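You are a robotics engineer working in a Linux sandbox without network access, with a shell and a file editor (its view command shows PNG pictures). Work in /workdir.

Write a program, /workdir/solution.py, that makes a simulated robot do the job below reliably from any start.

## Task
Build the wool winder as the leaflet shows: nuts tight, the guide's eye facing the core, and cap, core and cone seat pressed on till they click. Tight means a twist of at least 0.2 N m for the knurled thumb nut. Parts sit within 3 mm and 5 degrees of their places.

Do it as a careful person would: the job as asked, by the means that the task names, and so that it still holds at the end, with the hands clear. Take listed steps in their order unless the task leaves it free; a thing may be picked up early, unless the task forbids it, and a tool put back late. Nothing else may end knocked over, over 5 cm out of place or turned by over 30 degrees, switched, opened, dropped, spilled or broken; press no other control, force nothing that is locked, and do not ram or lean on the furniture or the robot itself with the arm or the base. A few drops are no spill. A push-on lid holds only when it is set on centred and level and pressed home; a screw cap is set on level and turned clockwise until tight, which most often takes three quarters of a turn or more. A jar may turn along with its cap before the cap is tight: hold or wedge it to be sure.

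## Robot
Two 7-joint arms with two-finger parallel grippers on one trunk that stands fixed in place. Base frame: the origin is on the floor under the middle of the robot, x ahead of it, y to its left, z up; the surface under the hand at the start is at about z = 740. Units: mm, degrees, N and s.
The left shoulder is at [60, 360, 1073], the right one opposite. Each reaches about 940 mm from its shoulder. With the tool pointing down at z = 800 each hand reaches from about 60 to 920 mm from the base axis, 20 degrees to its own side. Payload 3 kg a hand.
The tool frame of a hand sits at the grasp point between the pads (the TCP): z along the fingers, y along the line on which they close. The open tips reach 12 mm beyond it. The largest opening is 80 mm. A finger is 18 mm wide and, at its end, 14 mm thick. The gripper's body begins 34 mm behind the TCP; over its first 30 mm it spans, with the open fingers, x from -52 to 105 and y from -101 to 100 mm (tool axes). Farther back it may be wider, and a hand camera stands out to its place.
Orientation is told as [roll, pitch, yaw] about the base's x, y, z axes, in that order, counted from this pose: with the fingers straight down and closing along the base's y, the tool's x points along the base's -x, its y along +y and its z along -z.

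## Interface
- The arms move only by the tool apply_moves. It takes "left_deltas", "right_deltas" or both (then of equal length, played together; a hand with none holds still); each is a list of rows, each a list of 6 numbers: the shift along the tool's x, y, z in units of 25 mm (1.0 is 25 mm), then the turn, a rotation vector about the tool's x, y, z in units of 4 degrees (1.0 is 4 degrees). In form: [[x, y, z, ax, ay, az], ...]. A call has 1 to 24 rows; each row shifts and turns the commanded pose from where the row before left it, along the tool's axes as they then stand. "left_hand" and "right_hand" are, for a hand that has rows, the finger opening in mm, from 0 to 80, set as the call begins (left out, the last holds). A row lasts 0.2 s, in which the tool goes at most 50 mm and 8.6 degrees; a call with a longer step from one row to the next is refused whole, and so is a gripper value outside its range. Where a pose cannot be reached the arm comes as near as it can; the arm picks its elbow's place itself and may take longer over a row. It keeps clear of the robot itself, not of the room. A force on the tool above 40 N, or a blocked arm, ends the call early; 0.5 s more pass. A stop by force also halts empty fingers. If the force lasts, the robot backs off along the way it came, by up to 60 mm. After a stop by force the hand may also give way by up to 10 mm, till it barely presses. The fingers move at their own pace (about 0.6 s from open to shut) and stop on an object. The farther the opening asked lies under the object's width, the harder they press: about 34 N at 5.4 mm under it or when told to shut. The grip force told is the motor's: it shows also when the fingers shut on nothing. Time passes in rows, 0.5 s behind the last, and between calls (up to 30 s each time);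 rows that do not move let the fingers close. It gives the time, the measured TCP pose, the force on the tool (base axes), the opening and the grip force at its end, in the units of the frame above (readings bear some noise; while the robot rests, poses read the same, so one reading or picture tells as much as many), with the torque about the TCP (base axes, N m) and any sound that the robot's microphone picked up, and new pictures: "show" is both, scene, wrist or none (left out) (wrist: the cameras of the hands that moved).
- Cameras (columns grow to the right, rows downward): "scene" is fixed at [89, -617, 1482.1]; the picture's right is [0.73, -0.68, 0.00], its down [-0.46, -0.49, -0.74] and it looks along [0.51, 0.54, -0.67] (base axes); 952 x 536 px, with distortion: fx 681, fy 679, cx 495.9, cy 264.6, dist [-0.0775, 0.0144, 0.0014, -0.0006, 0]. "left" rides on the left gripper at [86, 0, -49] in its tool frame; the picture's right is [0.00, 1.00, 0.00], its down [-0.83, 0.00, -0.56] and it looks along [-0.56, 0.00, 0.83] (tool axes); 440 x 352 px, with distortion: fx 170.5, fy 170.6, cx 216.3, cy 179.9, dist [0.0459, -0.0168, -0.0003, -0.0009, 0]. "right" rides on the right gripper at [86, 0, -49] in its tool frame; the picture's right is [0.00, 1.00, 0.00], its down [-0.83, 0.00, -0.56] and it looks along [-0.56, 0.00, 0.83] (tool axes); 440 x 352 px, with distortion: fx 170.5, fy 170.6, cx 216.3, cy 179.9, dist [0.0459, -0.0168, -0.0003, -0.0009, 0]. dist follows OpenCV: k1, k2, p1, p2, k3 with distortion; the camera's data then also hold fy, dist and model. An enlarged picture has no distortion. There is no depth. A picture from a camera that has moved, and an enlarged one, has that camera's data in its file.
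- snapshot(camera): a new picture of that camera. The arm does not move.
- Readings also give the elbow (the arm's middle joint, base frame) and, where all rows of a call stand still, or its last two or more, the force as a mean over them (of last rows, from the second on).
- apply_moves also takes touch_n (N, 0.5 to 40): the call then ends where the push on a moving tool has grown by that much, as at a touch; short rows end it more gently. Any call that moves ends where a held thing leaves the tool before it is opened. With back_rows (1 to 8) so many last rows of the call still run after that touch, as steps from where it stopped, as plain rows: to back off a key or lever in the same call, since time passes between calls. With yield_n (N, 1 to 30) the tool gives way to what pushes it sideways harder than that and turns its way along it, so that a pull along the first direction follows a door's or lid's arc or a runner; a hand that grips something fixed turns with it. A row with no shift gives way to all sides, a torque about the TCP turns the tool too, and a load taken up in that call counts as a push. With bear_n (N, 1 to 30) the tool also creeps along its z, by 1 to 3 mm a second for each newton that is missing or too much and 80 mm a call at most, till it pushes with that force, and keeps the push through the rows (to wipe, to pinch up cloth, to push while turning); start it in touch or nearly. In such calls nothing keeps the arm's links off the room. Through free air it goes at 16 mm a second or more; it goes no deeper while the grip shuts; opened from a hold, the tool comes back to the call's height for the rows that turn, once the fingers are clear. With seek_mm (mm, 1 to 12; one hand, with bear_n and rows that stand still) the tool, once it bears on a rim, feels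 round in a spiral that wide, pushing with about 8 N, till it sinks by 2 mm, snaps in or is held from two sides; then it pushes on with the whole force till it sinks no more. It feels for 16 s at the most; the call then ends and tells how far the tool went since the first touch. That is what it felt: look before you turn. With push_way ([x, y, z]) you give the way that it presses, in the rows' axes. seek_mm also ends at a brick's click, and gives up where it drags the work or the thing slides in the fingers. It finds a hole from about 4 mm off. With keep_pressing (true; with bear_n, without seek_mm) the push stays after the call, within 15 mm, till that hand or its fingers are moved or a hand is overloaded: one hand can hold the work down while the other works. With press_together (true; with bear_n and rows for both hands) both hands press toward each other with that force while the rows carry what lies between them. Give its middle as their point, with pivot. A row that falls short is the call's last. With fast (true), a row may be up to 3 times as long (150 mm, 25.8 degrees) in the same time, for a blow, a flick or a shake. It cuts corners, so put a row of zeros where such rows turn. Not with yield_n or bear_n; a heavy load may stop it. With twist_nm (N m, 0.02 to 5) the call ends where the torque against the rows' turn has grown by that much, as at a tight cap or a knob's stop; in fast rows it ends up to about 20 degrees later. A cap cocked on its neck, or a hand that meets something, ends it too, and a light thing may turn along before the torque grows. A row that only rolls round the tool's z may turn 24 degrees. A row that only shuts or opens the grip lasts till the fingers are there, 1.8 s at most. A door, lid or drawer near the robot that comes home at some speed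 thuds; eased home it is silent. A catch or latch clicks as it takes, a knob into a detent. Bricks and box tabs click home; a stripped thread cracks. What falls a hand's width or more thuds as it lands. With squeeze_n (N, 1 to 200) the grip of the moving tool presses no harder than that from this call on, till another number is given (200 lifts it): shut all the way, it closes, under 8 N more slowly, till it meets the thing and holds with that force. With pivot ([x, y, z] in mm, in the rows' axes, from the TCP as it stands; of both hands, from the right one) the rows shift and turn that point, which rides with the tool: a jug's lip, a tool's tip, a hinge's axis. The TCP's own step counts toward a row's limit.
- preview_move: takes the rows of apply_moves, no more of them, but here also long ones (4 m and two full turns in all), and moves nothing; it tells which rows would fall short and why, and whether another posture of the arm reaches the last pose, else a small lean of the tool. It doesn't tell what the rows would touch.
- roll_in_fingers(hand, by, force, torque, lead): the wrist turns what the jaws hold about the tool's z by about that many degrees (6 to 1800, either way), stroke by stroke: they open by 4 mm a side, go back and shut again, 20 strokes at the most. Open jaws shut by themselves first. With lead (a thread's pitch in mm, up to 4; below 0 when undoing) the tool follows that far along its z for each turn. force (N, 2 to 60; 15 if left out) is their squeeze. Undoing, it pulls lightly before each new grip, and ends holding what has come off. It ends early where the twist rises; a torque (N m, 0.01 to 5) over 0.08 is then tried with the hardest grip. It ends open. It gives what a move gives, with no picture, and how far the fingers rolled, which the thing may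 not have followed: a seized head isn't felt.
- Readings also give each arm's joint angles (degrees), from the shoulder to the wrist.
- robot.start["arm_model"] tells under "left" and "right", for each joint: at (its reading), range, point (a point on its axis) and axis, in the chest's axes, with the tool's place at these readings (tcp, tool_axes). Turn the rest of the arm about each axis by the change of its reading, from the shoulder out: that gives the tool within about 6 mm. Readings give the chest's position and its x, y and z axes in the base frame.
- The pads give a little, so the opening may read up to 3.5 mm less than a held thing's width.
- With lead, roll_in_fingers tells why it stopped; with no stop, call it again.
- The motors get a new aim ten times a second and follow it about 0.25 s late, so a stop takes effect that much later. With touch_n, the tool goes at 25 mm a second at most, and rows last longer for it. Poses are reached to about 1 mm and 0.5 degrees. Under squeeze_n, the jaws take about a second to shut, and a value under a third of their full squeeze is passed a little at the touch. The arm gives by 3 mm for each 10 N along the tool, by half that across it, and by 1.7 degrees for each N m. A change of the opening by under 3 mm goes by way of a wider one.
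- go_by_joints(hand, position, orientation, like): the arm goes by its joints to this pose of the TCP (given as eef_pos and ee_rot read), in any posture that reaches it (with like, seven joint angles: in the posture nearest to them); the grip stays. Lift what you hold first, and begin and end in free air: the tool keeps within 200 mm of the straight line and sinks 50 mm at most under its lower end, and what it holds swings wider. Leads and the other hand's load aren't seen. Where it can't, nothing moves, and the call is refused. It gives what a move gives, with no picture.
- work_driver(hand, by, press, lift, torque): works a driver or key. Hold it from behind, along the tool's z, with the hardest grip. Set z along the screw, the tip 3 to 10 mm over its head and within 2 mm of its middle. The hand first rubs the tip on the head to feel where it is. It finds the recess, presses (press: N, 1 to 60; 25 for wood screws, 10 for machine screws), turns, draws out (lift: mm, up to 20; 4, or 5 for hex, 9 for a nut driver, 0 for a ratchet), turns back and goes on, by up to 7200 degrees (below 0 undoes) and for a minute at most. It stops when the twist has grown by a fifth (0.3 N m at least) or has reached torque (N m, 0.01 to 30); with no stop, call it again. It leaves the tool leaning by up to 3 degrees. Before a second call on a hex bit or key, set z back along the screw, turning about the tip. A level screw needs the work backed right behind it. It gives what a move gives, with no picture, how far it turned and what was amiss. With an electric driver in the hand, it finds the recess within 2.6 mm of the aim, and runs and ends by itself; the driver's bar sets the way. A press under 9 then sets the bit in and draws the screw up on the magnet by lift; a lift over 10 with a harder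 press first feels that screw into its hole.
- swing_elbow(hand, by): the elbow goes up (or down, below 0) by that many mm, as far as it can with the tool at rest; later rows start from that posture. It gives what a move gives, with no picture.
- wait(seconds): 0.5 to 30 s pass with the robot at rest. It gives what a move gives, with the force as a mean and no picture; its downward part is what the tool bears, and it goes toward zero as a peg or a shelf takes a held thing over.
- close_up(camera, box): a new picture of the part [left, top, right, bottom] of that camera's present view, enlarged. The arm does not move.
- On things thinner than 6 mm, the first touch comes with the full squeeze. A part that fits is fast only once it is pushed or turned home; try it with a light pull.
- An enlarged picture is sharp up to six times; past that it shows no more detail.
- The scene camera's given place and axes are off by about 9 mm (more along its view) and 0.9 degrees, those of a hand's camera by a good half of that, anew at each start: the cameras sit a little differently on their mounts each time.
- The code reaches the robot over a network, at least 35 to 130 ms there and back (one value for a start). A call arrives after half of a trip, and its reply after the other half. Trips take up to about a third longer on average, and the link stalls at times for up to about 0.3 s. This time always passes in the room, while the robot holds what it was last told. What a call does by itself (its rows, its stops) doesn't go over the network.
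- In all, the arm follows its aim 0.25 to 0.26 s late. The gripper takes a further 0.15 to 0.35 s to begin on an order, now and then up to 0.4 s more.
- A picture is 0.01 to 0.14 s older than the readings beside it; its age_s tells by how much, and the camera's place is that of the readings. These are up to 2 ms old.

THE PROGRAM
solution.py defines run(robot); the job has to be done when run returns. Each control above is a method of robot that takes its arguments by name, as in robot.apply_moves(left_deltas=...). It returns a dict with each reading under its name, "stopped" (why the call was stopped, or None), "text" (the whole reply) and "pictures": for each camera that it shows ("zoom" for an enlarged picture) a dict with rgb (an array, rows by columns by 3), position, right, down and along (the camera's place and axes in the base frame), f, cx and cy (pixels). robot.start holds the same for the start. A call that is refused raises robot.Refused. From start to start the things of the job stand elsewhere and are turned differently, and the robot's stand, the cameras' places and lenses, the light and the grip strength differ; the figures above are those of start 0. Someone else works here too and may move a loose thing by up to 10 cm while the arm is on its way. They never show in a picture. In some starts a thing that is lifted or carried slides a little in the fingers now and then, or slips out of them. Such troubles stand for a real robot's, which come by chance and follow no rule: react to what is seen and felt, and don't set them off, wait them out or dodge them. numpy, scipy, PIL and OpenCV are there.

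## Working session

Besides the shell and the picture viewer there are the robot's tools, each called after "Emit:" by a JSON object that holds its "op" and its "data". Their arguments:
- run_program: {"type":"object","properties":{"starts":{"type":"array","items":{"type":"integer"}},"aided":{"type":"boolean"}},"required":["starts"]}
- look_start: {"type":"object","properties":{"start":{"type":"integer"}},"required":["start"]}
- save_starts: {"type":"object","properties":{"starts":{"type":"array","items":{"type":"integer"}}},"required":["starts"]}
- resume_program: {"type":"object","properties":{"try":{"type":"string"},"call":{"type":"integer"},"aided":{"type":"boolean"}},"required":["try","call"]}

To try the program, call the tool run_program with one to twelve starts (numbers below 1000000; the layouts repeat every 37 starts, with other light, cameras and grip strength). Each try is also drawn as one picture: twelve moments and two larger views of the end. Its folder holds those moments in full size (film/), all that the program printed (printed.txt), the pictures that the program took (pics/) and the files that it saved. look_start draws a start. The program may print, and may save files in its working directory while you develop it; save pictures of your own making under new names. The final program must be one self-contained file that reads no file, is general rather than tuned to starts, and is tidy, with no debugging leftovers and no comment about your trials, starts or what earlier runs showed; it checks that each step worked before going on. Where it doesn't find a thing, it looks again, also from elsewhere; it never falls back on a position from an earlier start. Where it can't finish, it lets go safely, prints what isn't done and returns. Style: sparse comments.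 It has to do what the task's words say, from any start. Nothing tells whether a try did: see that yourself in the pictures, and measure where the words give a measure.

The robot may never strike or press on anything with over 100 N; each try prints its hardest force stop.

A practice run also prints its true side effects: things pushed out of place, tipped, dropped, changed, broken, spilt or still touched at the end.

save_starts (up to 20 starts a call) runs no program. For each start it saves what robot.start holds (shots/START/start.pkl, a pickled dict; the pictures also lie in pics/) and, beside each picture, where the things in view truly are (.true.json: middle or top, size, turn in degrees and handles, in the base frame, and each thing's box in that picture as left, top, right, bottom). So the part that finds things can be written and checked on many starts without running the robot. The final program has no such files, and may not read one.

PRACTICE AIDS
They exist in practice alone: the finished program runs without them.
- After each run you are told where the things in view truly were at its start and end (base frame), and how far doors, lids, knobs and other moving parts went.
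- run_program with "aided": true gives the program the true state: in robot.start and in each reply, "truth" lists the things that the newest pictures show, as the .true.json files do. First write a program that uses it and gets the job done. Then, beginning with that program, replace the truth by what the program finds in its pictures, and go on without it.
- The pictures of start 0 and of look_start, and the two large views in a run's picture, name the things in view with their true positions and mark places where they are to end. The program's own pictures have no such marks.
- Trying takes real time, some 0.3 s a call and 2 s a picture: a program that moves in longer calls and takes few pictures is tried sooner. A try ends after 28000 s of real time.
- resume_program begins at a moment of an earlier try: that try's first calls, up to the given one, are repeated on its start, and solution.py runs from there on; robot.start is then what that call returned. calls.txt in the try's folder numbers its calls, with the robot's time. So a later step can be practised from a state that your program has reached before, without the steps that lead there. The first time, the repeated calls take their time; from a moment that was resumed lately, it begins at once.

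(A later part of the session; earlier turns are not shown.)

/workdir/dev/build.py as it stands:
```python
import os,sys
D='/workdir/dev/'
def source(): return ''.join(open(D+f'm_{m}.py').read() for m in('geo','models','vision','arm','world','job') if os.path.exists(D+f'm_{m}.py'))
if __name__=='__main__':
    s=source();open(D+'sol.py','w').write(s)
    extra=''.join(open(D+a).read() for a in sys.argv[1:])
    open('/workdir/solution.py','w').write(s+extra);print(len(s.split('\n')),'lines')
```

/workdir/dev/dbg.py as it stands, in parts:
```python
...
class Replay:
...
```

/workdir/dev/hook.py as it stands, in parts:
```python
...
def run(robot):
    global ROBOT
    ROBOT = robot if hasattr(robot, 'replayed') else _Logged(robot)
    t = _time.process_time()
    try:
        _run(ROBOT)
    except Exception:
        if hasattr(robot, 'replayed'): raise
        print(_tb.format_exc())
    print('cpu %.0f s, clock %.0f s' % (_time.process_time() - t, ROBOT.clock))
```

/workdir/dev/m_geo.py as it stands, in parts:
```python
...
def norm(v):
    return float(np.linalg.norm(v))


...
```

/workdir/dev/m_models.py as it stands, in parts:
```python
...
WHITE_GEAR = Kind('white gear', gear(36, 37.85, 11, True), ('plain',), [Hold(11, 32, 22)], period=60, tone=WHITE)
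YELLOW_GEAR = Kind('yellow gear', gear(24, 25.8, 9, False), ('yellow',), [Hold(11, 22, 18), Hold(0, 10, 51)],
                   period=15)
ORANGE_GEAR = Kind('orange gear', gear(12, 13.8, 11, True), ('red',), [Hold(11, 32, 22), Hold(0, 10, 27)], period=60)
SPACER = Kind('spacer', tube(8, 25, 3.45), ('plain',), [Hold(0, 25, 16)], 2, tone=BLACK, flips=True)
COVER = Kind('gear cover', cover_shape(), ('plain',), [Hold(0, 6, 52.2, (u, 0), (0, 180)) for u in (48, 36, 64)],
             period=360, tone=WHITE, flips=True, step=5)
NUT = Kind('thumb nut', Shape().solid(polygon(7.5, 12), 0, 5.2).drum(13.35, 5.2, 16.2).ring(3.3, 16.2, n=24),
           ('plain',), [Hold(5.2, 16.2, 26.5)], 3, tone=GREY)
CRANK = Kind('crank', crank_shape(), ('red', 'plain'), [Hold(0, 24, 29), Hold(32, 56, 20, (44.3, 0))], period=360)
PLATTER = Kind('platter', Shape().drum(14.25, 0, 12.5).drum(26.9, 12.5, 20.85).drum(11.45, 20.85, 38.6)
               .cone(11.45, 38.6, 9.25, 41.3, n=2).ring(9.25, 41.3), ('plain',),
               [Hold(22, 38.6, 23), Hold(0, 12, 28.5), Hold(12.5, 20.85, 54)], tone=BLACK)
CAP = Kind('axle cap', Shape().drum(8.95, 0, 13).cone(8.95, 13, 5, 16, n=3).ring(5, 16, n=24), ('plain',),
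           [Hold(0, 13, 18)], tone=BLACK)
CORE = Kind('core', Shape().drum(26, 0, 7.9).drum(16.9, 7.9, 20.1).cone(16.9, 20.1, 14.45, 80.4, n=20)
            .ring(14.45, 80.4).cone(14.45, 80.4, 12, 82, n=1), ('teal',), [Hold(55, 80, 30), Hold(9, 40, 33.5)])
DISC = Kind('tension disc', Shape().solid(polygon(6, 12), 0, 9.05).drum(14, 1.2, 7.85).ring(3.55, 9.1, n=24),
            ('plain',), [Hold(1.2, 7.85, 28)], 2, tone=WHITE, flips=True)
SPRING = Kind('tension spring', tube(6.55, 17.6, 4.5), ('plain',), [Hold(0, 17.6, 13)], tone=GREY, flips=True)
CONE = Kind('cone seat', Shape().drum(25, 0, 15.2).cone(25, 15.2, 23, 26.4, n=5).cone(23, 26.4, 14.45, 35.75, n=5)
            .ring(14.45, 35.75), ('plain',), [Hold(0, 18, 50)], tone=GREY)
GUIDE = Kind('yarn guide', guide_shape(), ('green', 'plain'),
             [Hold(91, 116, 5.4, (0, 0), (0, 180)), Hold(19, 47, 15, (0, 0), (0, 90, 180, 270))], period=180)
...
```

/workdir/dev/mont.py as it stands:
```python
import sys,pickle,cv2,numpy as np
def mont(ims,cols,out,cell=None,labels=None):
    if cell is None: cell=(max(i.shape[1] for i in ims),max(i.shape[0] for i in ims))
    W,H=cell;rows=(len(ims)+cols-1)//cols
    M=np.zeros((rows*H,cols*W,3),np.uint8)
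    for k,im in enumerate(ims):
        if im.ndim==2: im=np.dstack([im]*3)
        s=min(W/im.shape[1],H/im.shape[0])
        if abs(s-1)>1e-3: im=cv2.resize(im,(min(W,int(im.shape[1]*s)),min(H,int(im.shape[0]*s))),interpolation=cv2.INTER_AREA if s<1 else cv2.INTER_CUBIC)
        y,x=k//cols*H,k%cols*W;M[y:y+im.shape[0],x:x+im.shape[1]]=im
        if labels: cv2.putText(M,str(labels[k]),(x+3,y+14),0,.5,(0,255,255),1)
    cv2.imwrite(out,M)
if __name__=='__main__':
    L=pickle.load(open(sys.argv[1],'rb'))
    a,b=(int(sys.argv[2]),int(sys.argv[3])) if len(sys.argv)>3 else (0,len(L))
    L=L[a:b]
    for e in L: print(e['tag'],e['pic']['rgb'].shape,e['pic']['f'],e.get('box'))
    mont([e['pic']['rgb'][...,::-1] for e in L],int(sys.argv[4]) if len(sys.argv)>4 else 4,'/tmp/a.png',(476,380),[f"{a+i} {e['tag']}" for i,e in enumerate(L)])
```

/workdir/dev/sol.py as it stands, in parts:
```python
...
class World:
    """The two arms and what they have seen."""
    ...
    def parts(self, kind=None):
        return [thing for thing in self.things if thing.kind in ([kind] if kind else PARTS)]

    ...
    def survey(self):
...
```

Emit:
{"op": "run_program", "data": {"starts": [0,3,7,12], "aided": true}}

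```text
start 0: the program crashed; ended at 54 s after 31 calls; force stops 0; side effects: none; picture: runs/012_start0/film.png
truly, at the start (base frame, mm): large white gear middle [430.0, 245.0, 762.0], turned -146.0 degrees; yellow gear middle [503.0, 477.0, 751.0], turned -173.0 degrees; small orange gear middle [550.0, 392.0, 762.0], turned 109.0 degrees; black spacer middle [791.0, 124.0, 752.0], turned 10.0 degrees; black spacer middle [890.0, 301.0, 752.0], turned 110.0 degrees; gear cover middle [706.0, 398.0, 757.0], turned -85.0 degrees; red crank middle [758.0, -74.0, 764.0], turned 139.0 degrees; black platter middle [901.0, -265.0, 760.0], turned 169.0 degrees; yarn guide middle [757.0, -300.0, 807.0], turned 0.0 degrees; white tension disc middle [653.0, -179.0, 744.0], turned 98.0 degrees; white tension disc middle [492.0, -204.0, 744.0], turned 118.0 degrees; tension spring middle [845.0, -305.0, 749.0], turned 80.0 degrees; black axle cap middle [681.0, -277.0, 748.0], turned 93.0 degrees; teal core middle [526.0, -337.0, 781.0], turned -83.0 degrees; knurled thumb nut middle [760.0, 74.0, 748.0], turned -101.0 degrees; knurled thumb nut middle [579.0, 310.0, 748.0], turned 135.0 degrees
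truly, at the end (base frame, mm): large white gear middle [430.0, 245.0, 762.0], turned -146.0 degrees; yellow gear middle [503.0, 477.0, 751.0], turned -173.0 degrees; small orange gear middle [550.0, 392.0, 762.0], turned 109.0 degrees; black spacer middle [791.0, 124.0, 752.0], turned 10.0 degrees; black spacer middle [890.0, 301.0, 752.0], turned 110.0 degrees; gear cover middle [706.0, 398.0, 757.0], turned -85.0 degrees; red crank middle [758.0, -74.0, 764.0], turned 139.0 degrees; black platter middle [901.0, -265.0, 760.0], turned 169.0 degrees; yarn guide middle [757.0, -300.0, 807.0], turned 0.0 degrees; white tension disc middle [653.0, -179.0, 744.0], turned 98.0 degrees; white tension disc middle [492.0, -204.0, 744.0], turned 118.0 degrees; tension spring middle [845.0, -305.0, 749.0], turned 80.0 degrees; black axle cap middle [681.0, -277.0, 748.0], turned 93.0 degrees; teal core middle [526.0, -337.0, 781.0], turned -83.0 degrees; knurled thumb nut middle [760.0, 74.0, 748.0], turned -101.0 degrees; knurled thumb nut middle [579.0, 310.0, 748.0], turned 135.0 degrees
3 -0.03] [621.15 150.66 740.01] -89.98 [0.06 0.03]
right [ 3.75  2.89  5.04  0.17 -0.1  -0.41 -0.12] [622.42 151.33 740.09] -90.04 [0.06 0.04]
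base [595.94  59.65 779.67] -90 
leaflet [934.   47.5 877.5] -90 
wall [1042.5   47.5 1439.5] -90 
rack [ 757.2  -237.03  753.97] 0 
yarn guide [ 757.24 -300.38  806.04] 0 
stand [704.78 393.45 746.91] -85 
gear cover [704.43 397.39 756.91] -85 
crank [757.14 -74.84 763.69] -42 (np.float64(1.6396847659480112), np.float64(0.6779079064438789))
yellow gear [501.74 477.2  751.  ] 7 (np.float64(1.5768545229178612), np.float64(0.6452206874601555))
core [ 525.66 -336.96  781.  ] 0 (np.float64(1.5060277258658763), np.float64(0.5763999849173806))
orange gear [548.82 392.1  762.  ] -12 (np.float64(1.1530633674463022), np.float64(0.5044619688449036))
tension disc [ 491.84 -203.99  744.53] 0 (np.float64(1.85598959572819), np.float64(0.9192807349686963))
thumb nut [578.13 310.16 748.09] 0 (np.float64(1.776902771319675), np.float64(0.8813515140662901))
tension disc [ 652.32 -179.3   744.62] 0 (np.float64(1.6862285082882338), np.float64(0.767724193810765))
white gear [428.49 244.91 762.01] -16 (np.float64(1.5831981834222746), np.float64(0.6236662477811239))
spacer [790.24 123.45 752.52] 0 (np.float64(1.5820618109878888), np.float64(0.8402855137714699))
cone seat [ 556.09 -420.61  757.87] 0 (np.float64(1.578729439588637), np.float64(0.7512824163797572))
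thumb nut [475.34 -36.99 748.11] 0 (np.float64(1.53975693962473), np.float64(0.7178024550196429))
spacer [888.77 300.43 752.49] 0 (np.float64(1.4703930835338892), np.float64(0.8606369859729135))
platter [ 901.39 -265.23  760.64] 0 (np.float64(1.4578757157473674), np.float64(0.6249135776627349))
axle cap [ 678.77 -278.02  748.  ] 0 (np.float64(1.408755680504795), np.float64(0.7313363256660854))
thumb nut [759.17  73.95 748.14] 0 (np.float64(1.3773091900831327), np.float64(0.6742788870528296))
tension spring [578.86 -85.28 760.81] 0 (np.float64(0.9066001516400664), np.float64(0.07438538653939519))
Traceback (most recent call last):
  File "solution.py", line 1230, in run
    print('cpu %.0f s, clock %.0f s' % (_time.process_time() - t, ROBOT.clock))
          ~~~~~~~~~~~~~~~~~~~~~~~~~~~^~~~~~~~~~~~~~~~~~~~~~~~~~~~~~~~~~~~~~~~~
TypeError: must be real number, not function

start 3: the program crashed; ended at 56 s after 31 calls; force stops 0; side effects: none; picture: runs/012_start3/film.png
truly, at the start (base frame, mm): large white gear middle [744.0, 240.0, 762.0], turned 151.0 degrees; yellow gear middle [546.0, 447.0, 751.0], turned -30.0 degrees; small orange gear middle [603.0, 521.0, 762.0], turned 108.0 degrees; black spacer middle [680.0, 405.0, 752.0], turned -13.0 degrees; black spacer middle [608.0, 474.0, 752.0], turned -73.0 degrees; gear cover middle [767.0, 439.0, 757.0], turned -92.0 degrees; red crank middle [613.0, -21.0, 773.0], turned -144.0 degrees; black platter middle [469.0, -110.0, 760.0], turned 140.0 degrees; yarn guide middle [761.0, -176.0, 807.0], turned -2.0 degrees; white tension disc middle [545.0, -100.0, 744.0], turned 67.0 degrees; white tension disc middle [419.0, -6.0, 744.0], turned 141.0 degrees; tension spring middle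 [721.0, 15.0, 749.0], turned 134.0 degrees; black axle cap middle [617.0, -83.0, 748.0], turned 5.0 degrees; teal core middle [450.0, 65.0, 781.0], turned -66.0 degrees; knurled thumb nut middle [414.0, 279.0, 748.0], turned 30.0 degrees; knurled thumb nut middle [626.0, 419.0, 748.0], turned -29.0 degrees
truly, at the end (base frame, mm): large white gear middle [744.0, 240.0, 762.0], turned 151.0 degrees; yellow gear middle [546.0, 447.0, 751.0], turned -30.0 degrees; small orange gear middle [603.0, 521.0, 762.0], turned 108.0 degrees; black spacer middle [680.0, 405.0, 752.0], turned -13.0 degrees; black spacer middle [608.0, 474.0, 752.0], turned -73.0 degrees; gear cover middle [767.0, 439.0, 757.0], turned -92.0 degrees; red crank middle [613.0, -21.0, 773.0], turned -144.0 degrees; black platter middle [469.0, -110.0, 760.0], turned 140.0 degrees; yarn guide middle [761.0, -176.0, 807.0], turned -2.0 degrees; white tension disc middle [545.0, -100.0, 744.0], turned 67.0 degrees; white tension disc middle [419.0, -6.0, 744.0], turned 141.0 degrees; tension spring middle [721.0, 15.0, 749.0], turned 134.0 degrees; black axle cap middle [617.0, -83.0, 748.0], turned 5.0 degrees; teal core middle [450.0, 65.0, 781.0], turned -66.0 degrees; knurled thumb nut middle [414.0, 279.0, 748.0], turned 30.0 degrees; knurled thumb nut middle [626.0, 419.0, 748.0], turned -29.0 degrees
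0.17 -0.05] [621.49 251.11 739.77] -89.96 [0.07 0.04]
right [ 0.75  1.54  2.39 -0.1   0.1   0.6   0.1 ] [622.7  250.93 739.98] -90.08 [0.04 0.07]
base [596.3  160.08 779.4 ] -90 
leaflet [934.  147.5 877.5] -90 
wall [1042.5  147.5 1439.5] -90 
rack [ 763.65 -115.26  753.96] -2 
yarn guide [ 761.25 -178.57  806.03] -2 
stand [766.56 436.22 747.01] -92 
gear cover [766.72 440.16 757.01] -92 
core [449.99  65.01 781.04] 0 (np.float64(1.7029056740334172), np.float64(0.7587328948973129))
orange gear [602.43 521.88 762.  ] -13 (np.float64(1.4308238450604627), np.float64(0.5769378346977683))
yellow gear [545.57 448.4  751.  ] -8 (np.float64(1.2661342627792709), np.float64(0.34827489750235735))
crank [614.14 -27.15 763.7 ] 35 (np.float64(1.1978642248838691), np.float64(0.2921050625802042))
tension disc [545.07 -99.69 744.52] 0 (np.float64(1.7409985571359696), np.float64(0.8332555587834162))
thumb nut [413.12 279.29 748.1 ] 0 (np.float64(1.6743819233281656), np.float64(0.7894674598755995))
cone seat [ 741.12 -271.25  757.86] 0 (np.float64(1.6704027440379077), np.float64(0.8236392037472868))
tension disc [418.86  -5.92 744.52] 0 (np.float64(1.6690990555671275), np.float64(0.7815173562207224))
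platter [ 468.16 -109.83  760.65] 0 (np.float64(1.6155389472749686), np.float64(0.7205430489976923))
spacer [679.64 405.98 752.51] 0 (np.float64(1.5327123798326012), np.float64(0.8570367041569256))
axle cap [616.43 -83.3  748.1 ] 0 (np.float64(1.5285105525631981), np.float64(0.7266457506983962))
spacer [607.5  475.03 752.5 ] 0 (np.float64(1.490088586668149), np.float64(0.8758028723824347))
white gear [743.97 240.32 762.  ] -29 (np.float64(1.4451694697521207), np.float64(0.4852204901602838))
thumb nut [625.35 419.37 748.1 ] 0 (np.float64(1.4417000087993093), np.float64(0.5921897683718828))
thumb nut [738.99  72.52 748.01] 0 (np.float64(1.3719391628261035), np.float64(0.6751306521878058))
tension spring [721.11  14.44 748.81] 0 (np.float64(1.208983200626545), np.float64(0.47020769042246346))
Traceback (most recent call last):
  File "solution.py", line 1230, in run
    print('cpu %.0f s, clock %.0f s' % (_time.process_time() - t, ROBOT.clock))
          ~~~~~~~~~~~~~~~~~~~~~~~~~~~^~~~~~~~~~~~~~~~~~~~~~~~~~~~~~~~~~~~~~~~~
TypeError: must be real number, not function

start 7: the program crashed; ended at 56 s after 31 calls; force stops 0; side effects: none; picture: runs/012_start7/film.png
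truly, at the start (base frame, mm): large white gear middle [524.0, 405.0, 762.0], turned 164.0 degrees; yellow gear middle [810.0, 432.0, 751.0], turned -40.0 degrees; small orange gear middle [750.0, 89.0, 762.0], turned -172.0 degrees; black spacer middle [672.0, 184.0, 752.0], turned 9.0 degrees; black spacer middle [457.0, 184.0, 752.0], turned -65.0 degrees; gear cover middle [760.0, 247.0, 757.0], turned -88.0 degrees; red crank middle [666.0, -290.0, 757.0], turned 69.0 degrees; black platter middle [482.0, -117.0, 760.0], turned -78.0 degrees; yarn guide middle [741.0, -422.0, 807.0], turned -1.0 degrees; white tension disc middle [888.0, -324.0, 744.0], turned -121.0 degrees; white tension disc middle [804.0, -417.0, 744.0], turned 176.0 degrees; tension spring middle [811.0, -334.0, 749.0], turned 135.0 degrees; black axle cap middle [465.0, -265.0, 748.0], turned -40.0 degrees; teal core middle [610.0, -310.0, 781.0], turned 97.0 degrees; knurled thumb nut middle [686.0, 279.0, 748.0], turned 20.0 degrees; knurled thumb nut middle [475.0, -36.0, 748.0], turned -146.0 degrees
truly, at the end (base frame, mm): large white gear middle [524.0, 405.0, 762.0], turned 164.0 degrees; yellow gear middle [810.0, 432.0, 751.0], turned -40.0 degrees; small orange gear middle [750.0, 89.0, 762.0], turned -172.0 degrees; black spacer middle [672.0, 184.0, 752.0], turned 9.0 degrees; black spacer middle [457.0, 184.0, 752.0], turned -65.0 degrees; gear cover middle [760.0, 247.0, 757.0], turned -88.0 degrees; red crank middle [666.0, -290.0, 757.0], turned 69.0 degrees; black platter middle [482.0, -117.0, 760.0], turned -78.0 degrees; yarn guide middle [741.0, -422.0, 807.0], turned -1.0 degrees; white tension disc middle [888.0, -324.0, 744.0], turned -121.0 degrees;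 white tension disc middle [804.0, -417.0, 744.0], turned 176.0 degrees; tension spring middle [811.0, -334.0, 749.0], turned 135.0 degrees; black axle cap middle [465.0, -265.0, 748.0], turned -40.0 degrees; teal core middle [610.0, -310.0, 781.0], turned 97.0 degrees; knurled thumb nut middle [686.0, 279.0, 748.0], turned 20.0 degrees; knurled thumb nut middle [475.0, -36.0, 748.0], turned -146.0 degrees
2.43  50.07 740.12] -89.93 [0.   0.08]
right [ 1.63  3.28 -1.81 -0.91  0.55  0.3  -0.13] [621.55  50.29 739.92] -90.06 [0.02 0.06]
base [597.29 -40.96 779.75] -90 
leaflet [941.5 -42.5 877.5] -90 
wall [1050.   -42.5 1439.5] -90 
rack [ 741.18 -360.19  753.99] -1 
yarn guide [ 740.35 -423.54  806.06] -1 
stand [760.49 243.48 747.02] -88 
gear cover [760.33 247.43 757.02] -88 
core [ 609.35 -311.17  781.01] 0 (np.float64(1.5127169996737573), np.float64(0.60122555713097))
yellow gear [810.48 432.43 751.  ] 5 (np.float64(1.3942280490656493), np.float64(0.49328806352696525))
orange gear [749.97  88.92 761.96] -23 (np.float64(1.2150221539112298), np.float64(0.41069176096816645))
crank [ 714.87 -270.23  752.36] -23 (np.float64(1.107261688184608), np.float64(0.24654740247032234))
tension disc [688.89 278.61 744.52] 0 (np.float64(1.7679485248345426), np.float64(0.8810037065303704))
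tension disc [ 887.85 -324.84  744.52] 0 (np.float64(1.7650695646398218), np.float64(0.8637090204221347))
thumb nut [ 799.12 -414.78  748.1 ] 0 (np.float64(1.651141867820619), np.float64(0.8210533722453978))
spacer [457.11 182.58 752.53] 0 (np.float64(1.6106374431019277), np.float64(0.8634848235119505))
spacer [ 465.45 -266.6   752.52] 0 (np.float64(1.6015167489570161), np.float64(0.8108190745384116))
platter [ 481.46 -118.01  760.75] 0 (np.float64(1.5987526483798855), np.float64(0.6946736765043035))
thumb nut [474.35 -36.33 748.04] 0 (np.float64(1.5613789253771262), np.float64(0.7223902360890357))
white gear [523.94 404.55 762.  ] -6 (np.float64(1.530468221557617), np.float64(0.5700292957707273))
cone seat [ 639.05 -538.01  757.88] 0 (np.float64(1.3364904239453934), np.float64(0.4935642376536535))
thumb nut [783.96  19.39 748.06] 0 (np.float64(1.283685817397422), np.float64(0.6458905418068709))
tension spring [671.9  182.18 748.85] 0 (np.float64(1.151307302780717), np.float64(0.42202553482491584))
axle cap [ 654.39 -311.59  748.  ] 0 (np.float64(0.9087460882858549), np.float64(0.24822321246886153))
Traceback (most recent call last):
  File "solution.py", line 1230, in run
    print('cpu %.0f s, clock %.0f s' % (_time.process_time() - t, ROBOT.clock))
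          ~~~~~~~~~~~~~~~~~~~~~~~~~~~^~~~~~~~~~~~~~~~~~~~~~~~~~~~~~~~~~~~~~~~~
TypeError: must be real number, not function

start 12: the program crashed; ended at 56 s after 31 calls; force stops 0; side effects: none; picture: runs/012_start12/film.png
truly, at the start (base frame, mm): large white gear middle [458.0, 522.0, 762.0], turned 55.0 degrees; yellow gear middle [612.0, 589.0, 751.0], turned 33.0 degrees; small orange gear middle [532.0, 319.0, 762.0], turned 154.0 degrees; black spacer middle [478.0, 63.0, 752.0], turned -114.0 degrees; black spacer middle [471.0, 200.0, 752.0], turned -175.0 degrees; gear cover middle [760.0, 333.0, 757.0], turned -91.0 degrees; red crank middle [408.0, -51.0, 764.0], turned 46.0 degrees; black platter middle [609.0, -204.0, 760.0], turned -37.0 degrees; yarn guide middle [740.0, -308.0, 807.0], turned 3.0 degrees; white tension disc middle [545.0, -386.0, 744.0], turned -62.0 degrees; white tension disc middle [772.0, 22.0, 744.0], turned 40.0 degrees; tension spring middle [711.0, -207.0, 757.0], turned -33.0 degrees; black axle cap middle [747.0, 74.0, 748.0], turned 82.0 degrees; teal core middle [938.0, -230.0, 781.0], turned 87.0 degrees; knurled thumb nut middle [379.0, 200.0, 748.0], turned -174.0 degrees; knurled thumb nut middle [710.0, 169.0, 748.0], turned -18.0 degrees
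truly, at the end (base frame, mm): large white gear middle [458.0, 522.0, 762.0], turned 55.0 degrees; yellow gear middle [612.0, 589.0, 751.0], turned 33.0 degrees; small orange gear middle [532.0, 319.0, 762.0], turned 154.0 degrees; black spacer middle [478.0, 63.0, 752.0], turned -114.0 degrees; black spacer middle [471.0, 200.0, 752.0], turned -175.0 degrees; gear cover middle [760.0, 333.0, 757.0], turned -91.0 degrees; red crank middle [408.0, -51.0, 764.0], turned 46.0 degrees; black platter middle [609.0, -204.0, 760.0], turned -37.0 degrees; yarn guide middle [740.0, -308.0, 807.0], turned 3.0 degrees; white tension disc middle [545.0, -386.0, 744.0], turned -62.0 degrees; white tension disc middle [772.0, 22.0, 744.0], turned 40.0 degrees; tension spring middle [711.0, -207.0, 757.0], turned -33.0 degrees; black axle cap middle [747.0, 74.0, 748.0], turned 82.0 degrees; teal core middle [938.0, -230.0, 781.0], turned 87.0 degrees; knurled thumb nut middle [379.0, 200.0, 748.0], turned -174.0 degrees; knurled thumb nut middle [710.0, 169.0, 748.0], turned -18.0 degrees
 [622.1  150.44 740.11] -90.1 [0.04 0.02]
right [  0.76   0.94 -14.07   0.02  -0.09   0.36  -0.06] [622.01 151.63 739.92] -90.06 [0.09 0.03]
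base [596.68  59.47 779.73] -90 
leaflet [931.5  60.  877.5] -90 
wall [1040.    60.  1439.5] -90 
rack [ 736.95 -244.81  753.99] 3 
yarn guide [ 740.05 -308.09  806.06] 3 
stand [760.96 329.35 747.08] -91 
gear cover [761.   333.3  757.08] -91 
core [ 938.18 -229.94  781.  ] 0 (np.float64(1.6700757328973899), np.float64(0.7292284107551037))
yellow gear [612.68 590.15 751.04] 2 (np.float64(1.4994789096109338), np.float64(0.5687996223058113))
crank [408.51 -47.93 763.63] -134 (np.float64(1.193250155896162), np.float64(0.41175505785694616))
orange gear [532.4  318.46 762.  ] 32 (np.float64(1.1342538189034572), np.float64(0.5211585808082191))
tension disc [ 544.75 -386.78  744.52] 0 (np.float64(1.9115527210066228), np.float64(0.9633761375133406))
platter [ 608.14 -203.84  760.72] 0 (np.float64(1.7079061555225616), np.float64(0.8156502632666693))
spacer [477.7   63.16 752.67] 0 (np.float64(1.6740872361453225), np.float64(0.8763344271565586))
cone seat [ 846.58 -242.73  757.87] 0 (np.float64(1.6580928770470733), np.float64(0.7886927251867848))
tension disc [772.34  21.7  744.59] 0 (np.float64(1.6480719385295401), np.float64(0.7749155963466494))
spacer [471.03 200.72 752.58] 0 (np.float64(1.6424864907772148), np.float64(0.8612364907772146))
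white gear [457.93 522.56 762.  ] -15 (np.float64(1.5912342315415446), np.float64(0.6455905384336124))
tension spring [ 710.91 -206.45  755.8 ] 0 (np.float64(1.5713038834471347), np.float64(0.6237232382858443))
axle cap [747.38  73.85 748.23] 0 (np.float64(1.4906454520376058), np.float64(0.6794094969814262))
thumb nut [711.11 168.22 748.07] 0 (np.float64(1.4903084097460257), np.float64(0.7108354555157901))
thumb nut [378.6  200.06 748.1 ] 0 (np.float64(1.450551893029261), np.float64(0.6263273730883451))
thumb nut [700.01 -81.13 748.14] 0 (np.float64(1.4347204910622406), np.float64(0.704036164351424))
Traceback (most recent call last):
  File "solution.py", line 1230, in run
    print('cpu %.0f s, clock %.0f s' % (_time.process_time() - t, ROBOT.clock))
          ~~~~~~~~~~~~~~~~~~~~~~~~~~~^~~~~~~~~~~~~~~~~~~~~~~~~~~~~~~~~~~~~~~~~
TypeError: must be real number, not function
```

```bash
cd /workdir/dev; sed -i "s/robot if hasattr(robot, 'replayed') else/robot if type(robot).__name__ == 'Replay' else/; s/if hasattr(robot, 'replayed'): raise/if type(robot).__name__ == 'Replay': raise/" hook.py
cat > t_survey.py <<'E'


def run(robot):
    w = World(robot)
    w.survey()
E
python build.py t_survey.py hook.py
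```

```text
1192 lines
```

Emit:
{"op": "run_program", "data": {"starts": [0,3,7,8,12,15,17,18], "aided": true}}

```text
start 0: the program ran to its end; ended at 51 s after 31 calls; force stops 0; side effects: none; picture: runs/013_start0/film.png
truly, at the start (base frame, mm): large white gear middle [430.0, 245.0, 762.0], turned -146.0 degrees; yellow gear middle [503.0, 477.0, 751.0], turned -173.0 degrees; small orange gear middle [550.0, 392.0, 762.0], turned 109.0 degrees; black spacer middle [791.0, 124.0, 752.0], turned 10.0 degrees; black spacer middle [890.0, 301.0, 752.0], turned 110.0 degrees; gear cover middle [706.0, 398.0, 757.0], turned -85.0 degrees; red crank middle [758.0, -74.0, 764.0], turned 139.0 degrees; black platter middle [901.0, -265.0, 760.0], turned 169.0 degrees; yarn guide middle [757.0, -300.0, 807.0], turned 0.0 degrees; white tension disc middle [653.0, -179.0, 744.0], turned 98.0 degrees; white tension disc middle [492.0, -204.0, 744.0], turned 118.0 degrees; tension spring middle [845.0, -305.0, 749.0], turned 80.0 degrees; black axle cap middle [681.0, -277.0, 748.0], turned 93.0 degrees; teal core middle [526.0, -337.0, 781.0], turned -83.0 degrees; knurled thumb nut middle [760.0, 74.0, 748.0], turned -101.0 degrees; knurled thumb nut middle [579.0, 310.0, 748.0], turned 135.0 degrees
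truly, at the end (base frame, mm): large white gear middle [430.0, 245.0, 762.0], turned -146.0 degrees; yellow gear middle [503.0, 477.0, 751.0], turned -173.0 degrees; small orange gear middle [550.0, 392.0, 762.0], turned 109.0 degrees; black spacer middle [791.0, 124.0, 752.0], turned 10.0 degrees; black spacer middle [890.0, 301.0, 752.0], turned 110.0 degrees; gear cover middle [706.0, 398.0, 757.0], turned -85.0 degrees; red crank middle [758.0, -74.0, 764.0], turned 139.0 degrees; black platter middle [901.0, -265.0, 760.0], turned 169.0 degrees; yarn guide middle [757.0, -300.0, 807.0], turned 0.0 degrees; white tension disc middle [653.0, -179.0, 744.0], turned 98.0 degrees; white tension disc middle [492.0, -204.0, 744.0], turned 118.0 degrees; tension spring middle [845.0, -305.0, 749.0], turned 80.0 degrees; black axle cap middle [681.0, -277.0, 748.0], turned 93.0 degrees; teal core middle [526.0, -337.0, 781.0], turned -83.0 degrees; knurled thumb nut middle [760.0, 74.0, 748.0], turned -101.0 degrees; knurled thumb nut middle [579.0, 310.0, 748.0], turned 135.0 degrees
cpu 159 s, clock 51 s

start 3: the program ran to its end; ended at 55 s after 31 calls; force stops 0; side effects: none; picture: runs/013_start3/film.png
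truly, at the start (base frame, mm): large white gear middle [744.0, 240.0, 762.0], turned 151.0 degrees; yellow gear middle [546.0, 447.0, 751.0], turned -30.0 degrees; small orange gear middle [603.0, 521.0, 762.0], turned 108.0 degrees; black spacer middle [680.0, 405.0, 752.0], turned -13.0 degrees; black spacer middle [608.0, 474.0, 752.0], turned -73.0 degrees; gear cover middle [767.0, 439.0, 757.0], turned -92.0 degrees; red crank middle [613.0, -21.0, 773.0], turned -144.0 degrees; black platter middle [469.0, -110.0, 760.0], turned 140.0 degrees; yarn guide middle [761.0, -176.0, 807.0], turned -2.0 degrees; white tension disc middle [545.0, -100.0, 744.0], turned 67.0 degrees; white tension disc middle [419.0, -6.0, 744.0], turned 141.0 degrees; tension spring middle [721.0, 15.0, 749.0], turned 134.0 degrees; black axle cap middle [617.0, -83.0, 748.0], turned 5.0 degrees; teal core middle [450.0, 65.0, 781.0], turned -66.0 degrees; knurled thumb nut middle [414.0, 279.0, 748.0], turned 30.0 degrees; knurled thumb nut middle [626.0, 419.0, 748.0], turned -29.0 degrees
truly, at the end (base frame, mm): large white gear middle [744.0, 240.0, 762.0], turned 151.0 degrees; yellow gear middle [546.0, 447.0, 751.0], turned -30.0 degrees; small orange gear middle [603.0, 521.0, 762.0], turned 108.0 degrees; black spacer middle [680.0, 405.0, 752.0], turned -13.0 degrees; black spacer middle [608.0, 474.0, 752.0], turned -73.0 degrees; gear cover middle [767.0, 439.0, 757.0], turned -92.0 degrees; red crank middle [613.0, -21.0, 773.0], turned -144.0 degrees; black platter middle [469.0, -110.0, 760.0], turned 140.0 degrees; yarn guide middle [761.0, -176.0, 807.0], turned -2.0 degrees; white tension disc middle [545.0, -100.0, 744.0], turned 67.0 degrees; white tension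 disc middle [419.0, -6.0, 744.0], turned 141.0 degrees; tension spring middle [721.0, 15.0, 749.0], turned 134.0 degrees; black axle cap middle [617.0, -83.0, 748.0], turned 5.0 degrees; teal core middle [450.0, 65.0, 781.0], turned -66.0 degrees; knurled thumb nut middle [414.0, 279.0, 748.0], turned 30.0 degrees; knurled thumb nut middle [626.0, 419.0, 748.0], turned -29.0 degrees
cpu 218 s, clock 55 s

start 7: the program ran to its end; ended at 52 s after 31 calls; force stops 0; side effects: none; picture: runs/013_start7/film.png
truly, at the start (base frame, mm): large white gear middle [524.0, 405.0, 762.0], turned 164.0 degrees; yellow gear middle [810.0, 432.0, 751.0], turned -40.0 degrees; small orange gear middle [750.0, 89.0, 762.0], turned -172.0 degrees; black spacer middle [672.0, 184.0, 752.0], turned 9.0 degrees; black spacer middle [457.0, 184.0, 752.0], turned -65.0 degrees; gear cover middle [760.0, 247.0, 757.0], turned -88.0 degrees; red crank middle [666.0, -290.0, 757.0], turned 69.0 degrees; black platter middle [482.0, -117.0, 760.0], turned -78.0 degrees; yarn guide middle [741.0, -422.0, 807.0], turned -1.0 degrees; white tension disc middle [888.0, -324.0, 744.0], turned -121.0 degrees; white tension disc middle [804.0, -417.0, 744.0], turned 176.0 degrees; tension spring middle [811.0, -334.0, 749.0], turned 135.0 degrees; black axle cap middle [465.0, -265.0, 748.0], turned -40.0 degrees; teal core middle [610.0, -310.0, 781.0], turned 97.0 degrees; knurled thumb nut middle [686.0, 279.0, 748.0], turned 20.0 degrees; knurled thumb nut middle [475.0, -36.0, 748.0], turned -146.0 degrees
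truly, at the end (base frame, mm): large white gear middle [524.0, 405.0, 762.0], turned 164.0 degrees; yellow gear middle [810.0, 432.0, 751.0], turned -40.0 degrees; small orange gear middle [750.0, 89.0, 762.0], turned -172.0 degrees; black spacer middle [672.0, 184.0, 752.0], turned 9.0 degrees; black spacer middle [457.0, 184.0, 752.0], turned -65.0 degrees; gear cover middle [760.0, 247.0, 757.0], turned -88.0 degrees; red crank middle [666.0, -290.0, 757.0], turned 69.0 degrees; black platter middle [482.0, -117.0, 760.0], turned -78.0 degrees; yarn guide middle [741.0, -422.0, 807.0], turned -1.0 degrees; white tension disc middle [888.0, -324.0, 744.0], turned -121.0 degrees; white tension disc middle [804.0, -417.0, 744.0], turned 176.0 degrees; tension spring middle [811.0, -334.0, 749.0], turned 135.0 degrees; black axle cap middle [465.0, -265.0, 748.0], turned -40.0 degrees; teal core middle [610.0, -310.0, 781.0], turned 97.0 degrees; knurled thumb nut middle [686.0, 279.0, 748.0], turned 20.0 degrees; knurled thumb nut middle [475.0, -36.0, 748.0], turned -146.0 degrees
cpu 180 s, clock 51 s

start 8: the program ran to its end; ended at 53 s after 31 calls; force stops 0; side effects: none; picture: runs/013_start8/film.png
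truly, at the start (base frame, mm): large white gear middle [537.0, 337.0, 762.0], turned 177.0 degrees; yellow gear middle [509.0, 446.0, 751.0], turned -15.0 degrees; small orange gear middle [668.0, 464.0, 762.0], turned -89.0 degrees; black spacer middle [889.0, 360.0, 752.0], turned -37.0 degrees; black spacer middle [686.0, 329.0, 752.0], turned -151.0 degrees; gear cover middle [762.0, 406.0, 757.0], turned -92.0 degrees; red crank middle [702.0, -197.0, 753.0], turned -47.0 degrees; black platter middle [896.0, -359.0, 760.0], turned 3.0 degrees; yarn guide middle [795.0, -313.0, 807.0], turned 9.0 degrees; white tension disc middle [771.0, -17.0, 744.0], turned 93.0 degrees; white tension disc middle [833.0, -80.0, 744.0], turned -31.0 degrees; tension spring middle [561.0, -169.0, 749.0], turned 5.0 degrees; black axle cap middle [756.0, -91.0, 748.0], turned 57.0 degrees; teal core middle [893.0, -174.0, 781.0], turned -37.0 degrees; knurled thumb nut middle [754.0, 194.0, 748.0], turned 170.0 degrees; knurled thumb nut middle [838.0, 34.0, 748.0], turned 156.0 degrees
truly, at the end (base frame, mm): large white gear middle [537.0, 337.0, 762.0], turned 177.0 degrees; yellow gear middle [509.0, 446.0, 751.0], turned -15.0 degrees; small orange gear middle [668.0, 464.0, 762.0], turned -89.0 degrees; black spacer middle [889.0, 360.0, 752.0], turned -37.0 degrees; black spacer middle [686.0, 329.0, 752.0], turned -151.0 degrees; gear cover middle [762.0, 406.0, 757.0], turned -92.0 degrees; red crank middle [702.0, -197.0, 753.0], turned -47.0 degrees; black platter middle [896.0, -359.0, 760.0], turned 3.0 degrees; yarn guide middle [795.0, -313.0, 807.0], turned 9.0 degrees; white tension disc middle [771.0, -17.0, 744.0], turned 93.0 degrees; white tension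 disc middle [833.0, -80.0, 744.0], turned -31.0 degrees; tension spring middle [561.0, -169.0, 749.0], turned 5.0 degrees; black axle cap middle [756.0, -91.0, 748.0], turned 57.0 degrees; teal core middle [893.0, -174.0, 781.0], turned -37.0 degrees; knurled thumb nut middle [754.0, 194.0, 748.0], turned 170.0 degrees; knurled thumb nut middle [838.0, 34.0, 748.0], turned 156.0 degrees
cpu 177 s, clock 52 s

start 12: the program ran to its end; ended at 54 s after 31 calls; force stops 0; side effects: none; picture: runs/013_start12/film.png
truly, at the start (base frame, mm): large white gear middle [458.0, 522.0, 762.0], turned 55.0 degrees; yellow gear middle [612.0, 589.0, 751.0], turned 33.0 degrees; small orange gear middle [532.0, 319.0, 762.0], turned 154.0 degrees; black spacer middle [478.0, 63.0, 752.0], turned -114.0 degrees; black spacer middle [471.0, 200.0, 752.0], turned -175.0 degrees; gear cover middle [760.0, 333.0, 757.0], turned -91.0 degrees; red crank middle [408.0, -51.0, 764.0], turned 46.0 degrees; black platter middle [609.0, -204.0, 760.0], turned -37.0 degrees; yarn guide middle [740.0, -308.0, 807.0], turned 3.0 degrees; white tension disc middle [545.0, -386.0, 744.0], turned -62.0 degrees; white tension disc middle [772.0, 22.0, 744.0], turned 40.0 degrees; tension spring middle [711.0, -207.0, 757.0], turned -33.0 degrees; black axle cap middle [747.0, 74.0, 748.0], turned 82.0 degrees; teal core middle [938.0, -230.0, 781.0], turned 87.0 degrees; knurled thumb nut middle [379.0, 200.0, 748.0], turned -174.0 degrees; knurled thumb nut middle [710.0, 169.0, 748.0], turned -18.0 degrees
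truly, at the end (base frame, mm): large white gear middle [458.0, 522.0, 762.0], turned 55.0 degrees; yellow gear middle [612.0, 589.0, 751.0], turned 33.0 degrees; small orange gear middle [532.0, 319.0, 762.0], turned 154.0 degrees; black spacer middle [478.0, 63.0, 752.0], turned -114.0 degrees; black spacer middle [471.0, 200.0, 752.0], turned -175.0 degrees; gear cover middle [760.0, 333.0, 757.0], turned -91.0 degrees; red crank middle [408.0, -51.0, 764.0], turned 46.0 degrees; black platter middle [609.0, -204.0, 760.0], turned -37.0 degrees; yarn guide middle [740.0, -308.0, 807.0], turned 3.0 degrees; white tension disc middle [545.0, -386.0, 744.0], turned -62.0 degrees; white tension disc middle [772.0, 22.0, 744.0], turned 40.0 degrees; tension spring middle [711.0, -207.0, 757.0], turned -33.0 degrees; black axle cap middle [747.0, 74.0, 748.0], turned 82.0 degrees; teal core middle [938.0, -230.0, 781.0], turned 87.0 degrees; knurled thumb nut middle [379.0, 200.0, 748.0], turned -174.0 degrees; knurled thumb nut middle [710.0, 169.0, 748.0], turned -18.0 degrees
cpu 216 s, clock 54 s

start 15: the program ran to its end; ended at 50 s after 31 calls; force stops 0; side effects: none; picture: runs/013_start15/film.png
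truly, at the start (base frame, mm): large white gear middle [627.0, 265.0, 762.0], turned -88.0 degrees; yellow gear middle [679.0, 476.0, 751.0], turned -164.0 degrees; small orange gear middle [508.0, 273.0, 762.0], turned -125.0 degrees; black spacer middle [507.0, 147.0, 752.0], turned 113.0 degrees; black spacer middle [680.0, 389.0, 752.0], turned 135.0 degrees; gear cover middle [789.0, 275.0, 757.0], turned -94.0 degrees; red crank middle [516.0, -392.0, 764.0], turned 61.0 degrees; black platter middle [765.0, -56.0, 760.0], turned 25.0 degrees; yarn guide middle [694.0, -416.0, 807.0], turned -12.0 degrees; white tension disc middle [817.0, -144.0, 744.0], turned -121.0 degrees; white tension disc middle [528.0, -161.0, 744.0], turned -72.0 degrees; tension spring middle [931.0, -242.0, 749.0], turned -130.0 degrees; black axle cap middle [744.0, 49.0, 748.0], turned 150.0 degrees; teal core middle [471.0, 8.0, 781.0], turned -158.0 degrees; knurled thumb nut middle [794.0, 15.0, 748.0], turned -54.0 degrees; knurled thumb nut middle [816.0, 119.0, 748.0], turned -136.0 degrees
truly, at the end (base frame, mm): large white gear middle [627.0, 265.0, 762.0], turned -88.0 degrees; yellow gear middle [679.0, 476.0, 751.0], turned -164.0 degrees; small orange gear middle [508.0, 273.0, 762.0], turned -125.0 degrees; black spacer middle [507.0, 147.0, 752.0], turned 113.0 degrees; black spacer middle [680.0, 389.0, 752.0], turned 135.0 degrees; gear cover middle [789.0, 275.0, 757.0], turned -94.0 degrees; red crank middle [516.0, -392.0, 764.0], turned 61.0 degrees; black platter middle [765.0, -56.0, 760.0], turned 25.0 degrees; yarn guide middle [694.0, -416.0, 807.0], turned -12.0 degrees; white tension disc middle [817.0, -144.0, 744.0], turned -121.0 degrees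; white tension disc middle [528.0, -161.0, 744.0], turned -72.0 degrees; tension spring middle [931.0, -242.0, 749.0], turned -130.0 degrees; black axle cap middle [744.0, 49.0, 748.0], turned 150.0 degrees; teal core middle [471.0, 8.0, 781.0], turned -158.0 degrees; knurled thumb nut middle [794.0, 15.0, 748.0], turned -54.0 degrees; knurled thumb nut middle [816.0, 119.0, 748.0], turned -136.0 degrees
cpu 199 s, clock 50 s

start 17: the program ran to its end; ended at 52 s after 31 calls; force stops 0; side effects: none; picture: runs/013_start17/film.png
truly, at the start (base frame, mm): large white gear middle [463.0, 7.0, 762.0], turned 89.0 degrees; yellow gear middle [438.0, 207.0, 751.0], turned -113.0 degrees; small orange gear middle [627.0, 207.0, 762.0], turned -27.0 degrees; black spacer middle [764.0, 89.0, 752.0], turned 18.0 degrees; black spacer middle [566.0, 391.0, 752.0], turned 95.0 degrees; gear cover middle [716.0, 277.0, 757.0], turned -76.0 degrees; red crank middle [832.0, -345.0, 764.0], turned 33.0 degrees; black platter middle [521.0, -282.0, 760.0], turned 16.0 degrees; yarn guide middle [689.0, -392.0, 807.0], turned -18.0 degrees; white tension disc middle [552.0, -400.0, 744.0], turned 171.0 degrees; white tension disc middle [406.0, -228.0, 744.0], turned 0.0 degrees; tension spring middle [708.0, -76.0, 749.0], turned 161.0 degrees; black axle cap middle [710.0, 7.0, 748.0], turned -80.0 degrees; teal core middle [726.0, -149.0, 781.0], turned -153.0 degrees; knurled thumb nut middle [713.0, 56.0, 748.0], turned 129.0 degrees; knurled thumb nut middle [483.0, -151.0, 748.0], turned 142.0 degrees
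truly, at the end (base frame, mm): large white gear middle [463.0, 7.0, 762.0], turned 89.0 degrees; yellow gear middle [438.0, 207.0, 751.0], turned -113.0 degrees; small orange gear middle [627.0, 207.0, 762.0], turned -27.0 degrees; black spacer middle [764.0, 89.0, 752.0], turned 18.0 degrees; black spacer middle [566.0, 391.0, 752.0], turned 95.0 degrees; gear cover middle [716.0, 277.0, 757.0], turned -76.0 degrees; red crank middle [832.0, -345.0, 764.0], turned 33.0 degrees; black platter middle [521.0, -282.0, 760.0], turned 16.0 degrees; yarn guide middle [689.0, -392.0, 807.0], turned -18.0 degrees; white tension disc middle [552.0, -400.0, 744.0], turned 171.0 degrees; white tension disc middle [406.0, -228.0, 744.0], turned 0.0 degrees; tension spring middle [708.0, -76.0, 749.0], turned 161.0 degrees; black axle cap middle [710.0, 7.0, 748.0], turned -80.0 degrees; teal core middle [726.0, -149.0, 781.0], turned -153.0 degrees; knurled thumb nut middle [713.0, 56.0, 748.0], turned 129.0 degrees; knurled thumb nut middle [483.0, -151.0, 748.0], turned 142.0 degrees
cpu 179 s, clock 52 s

start 18: the program ran to its end; ended at 50 s after 31 calls; force stops 0; side effects: none; picture: runs/013_start18/film.png
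truly, at the start (base frame, mm): large white gear middle [439.0, 252.0, 762.0], turned 66.0 degrees; yellow gear middle [613.0, 272.0, 751.0], turned 134.0 degrees; small orange gear middle [710.0, 65.0, 762.0], turned 24.0 degrees; black spacer middle [895.0, 277.0, 752.0], turned -132.0 degrees; black spacer middle [525.0, 375.0, 752.0], turned -123.0 degrees; gear cover middle [760.0, 283.0, 757.0], turned -88.0 degrees; red crank middle [651.0, -321.0, 764.0], turned -164.0 degrees; black platter middle [359.0, -378.0, 760.0], turned -150.0 degrees; yarn guide middle [793.0, -421.0, 807.0], turned 0.0 degrees; white tension disc middle [728.0, -98.0, 744.0], turned 45.0 degrees; white tension disc middle [787.0, -192.0, 744.0], turned -65.0 degrees; tension spring middle [733.0, -148.0, 749.0], turned 37.0 degrees; black axle cap middle [701.0, 10.0, 748.0], turned 68.0 degrees; teal core middle [677.0, -437.0, 781.0], turned 146.0 degrees; knurled thumb nut middle [750.0, 2.0, 748.0], turned 33.0 degrees; knurled thumb nut middle [798.0, -53.0, 748.0], turned -169.0 degrees
truly, at the end (base frame, mm): large white gear middle [439.0, 252.0, 762.0], turned 66.0 degrees; yellow gear middle [613.0, 272.0, 751.0], turned 134.0 degrees; small orange gear middle [710.0, 65.0, 762.0], turned 24.0 degrees; black spacer middle [895.0, 277.0, 752.0], turned -132.0 degrees; black spacer middle [525.0, 375.0, 752.0], turned -123.0 degrees; gear cover middle [760.0, 283.0, 757.0], turned -88.0 degrees; red crank middle [651.0, -321.0, 764.0], turned -164.0 degrees; black platter middle [359.0, -378.0, 760.0], turned -150.0 degrees; yarn guide middle [793.0, -421.0, 807.0], turned 0.0 degrees; white tension disc middle [728.0, -98.0, 744.0], turned 45.0 degrees; white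 tension disc middle [787.0, -192.0, 744.0], turned -65.0 degrees; tension spring middle [733.0, -148.0, 749.0], turned 37.0 degrees; black axle cap middle [701.0, 10.0, 748.0], turned 68.0 degrees; teal core middle [677.0, -437.0, 781.0], turned 146.0 degrees; knurled thumb nut middle [750.0, 2.0, 748.0], turned 33.0 degrees; knurled thumb nut middle [798.0, -53.0, 748.0], turned -169.0 degrees
cpu 211 s, clock 50 s
```

```bash
cd /workdir/dev; cat >> dbg.py <<'E'
NAMES={'large white gear':WHITE_GEAR,'yellow gear':YELLOW_GEAR,'small orange gear':ORANGE_GEAR,'black spacer':SPACER,'gear cover':COVER,'red crank':CRANK,'black platter':PLATTER,'yarn guide':GUIDE,'white tension disc':DISC,'tension spring':SPRING,'black axle cap':CAP,'teal core':CORE,'knurled thumb nut':NUT}
def truths(L):
    out=[]
    for n,k,r in L:
        for t in r.get('truth') or []:
            kind=NAMES.get(t['name'],CONE if 'cone' in t['name'] else None)
            if kind and not any(k is kind and norm(c-t['centre'])<3 for k,c,_ in out): out.append((kind,np.array(t['centre']),t))
    return out
def compare(w,L):
    T=truths(L);bad=[];err=[]
    for kind,c,t in T:
        d=min([norm(x.centre-c) for x in w.parts(kind)]+[999])
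        if d>(7 if kind is CRANK else 3.5): bad.append(f'{kind.name}{c} off {d:.0f}')
        elif kind is not CRANK: err.append(d)
    print(len(T),'true',len(w.parts()),'found; mean err %.2f max %.2f'%(np.mean(err),np.max(err)),'min score',np.round(min(t.score for t in w.parts() if hasattr(t,'score')),2),bad)
E
export OMP_NUM_THREADS=1 OPENBLAS_NUM_THREADS=1; cat > t.py <<'E'
from dbg import *
import cProfile,pstats
cv2.setNumThreads(1)
r=Replay('013_start7');w=World(r)
pr=cProfile.Profile();pr.enable()
views=w.survey()
pr.disable();pstats.Stats(pr).sort_stats('cumtime').print_stats(28)
compare(w,r.L)
mont([v.rgb[...,::-1] for v in views],4,'/tmp/a.png')
E
python t.py | cut -c1-150 | grep -v '^$'
```

```text
         28385485 function calls (28380004 primitive calls) in 194.824 seconds
   Ordered by: cumulative time
   List reduced from 444 to 28 due to restriction <28>
   ncalls  tottime  percall  cumtime  percall filename:lineno(function)
        1    0.001    0.001  194.827  194.827 /workdir/dev/sol.py:1183(survey)
        1    0.019    0.019  161.966  161.966 /workdir/dev/sol.py:1165(identify)
      458    0.102    0.000  153.235    0.335 /workdir/dev/sol.py:1147(guess)
      404    0.056    0.000  139.371    0.345 /workdir/dev/sol.py:902(settle)
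      408    1.658    0.004  103.468    0.254 /workdir/dev/sol.py:546(adjust)
      404    0.024    0.000   95.360    0.236 /workdir/dev/sol.py:571(refine)
    10639    3.400    0.000   76.530    0.007 /workdir/dev/sol.py:478(__init__)
    45983   36.640    0.001   52.828    0.001 /workdir/dev/sol.py:183(hides)
    45877   13.831    0.000   49.241    0.001 /workdir/dev/sol.py:160(edges)
    35238    1.497    0.000   42.223    0.001 /workdir/dev/sol.py:513(shift)
     6608    0.078    0.000   39.838    0.006 /workdir/dev/sol.py:552(<genexpr>)
      404    0.280    0.001   22.621    0.056 /workdir/dev/sol.py:535(snap)
      408    0.044    0.000   20.589    0.050 /workdir/dev/sol.py:530(support)
  1203100   16.711    0.000   16.711    0.000 {method 'reduce' of 'numpy.ufunc' objects}
        2    0.001    0.000   13.033    6.517 /workdir/dev/sol.py:1060(calibrate)
        4    0.001    0.000   12.921    3.230 /workdir/dev/sol.py:892(find_plate)
        6    0.134    0.022   11.100    1.850 /workdir/dev/sol.py:878(match)
        2    0.001    0.000   10.659    5.329 /workdir/dev/sol.py:1088(find_furniture)
   103924   10.388    0.000   10.450    0.000 /workdir/dev/sol.py:436(project)
      278   10.181    0.037   10.181    0.037 {filter2D}
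    34230    6.188    0.000    8.880    0.000 /workdir/dev/sol.py:517(peaks)
        4    0.000    0.000    8.180    2.045 /workdir/dev/sol.py:1069(fit)
        1    0.000    0.000    8.092    8.092 /workdir/dev/sol.py:1101(find_holders)
     2174    0.128    0.000    8.077    0.004 /workdir/dev/sol.py:611(place)
     5705    1.293    0.000    8.009    0.001 /workdir/dev/sol.py:503(sample)
      650    0.230    0.000    7.263    0.011 /workdir/dev/sol.py:1127(blobs)
16 true 18 found; mean err 1.03 max 1.76 min score [1.07 0.31] ['spacer[672. 184. 752.] off 215', 'crank[ 666. -290.  757.] off 25', 'tension disc[ 88
```

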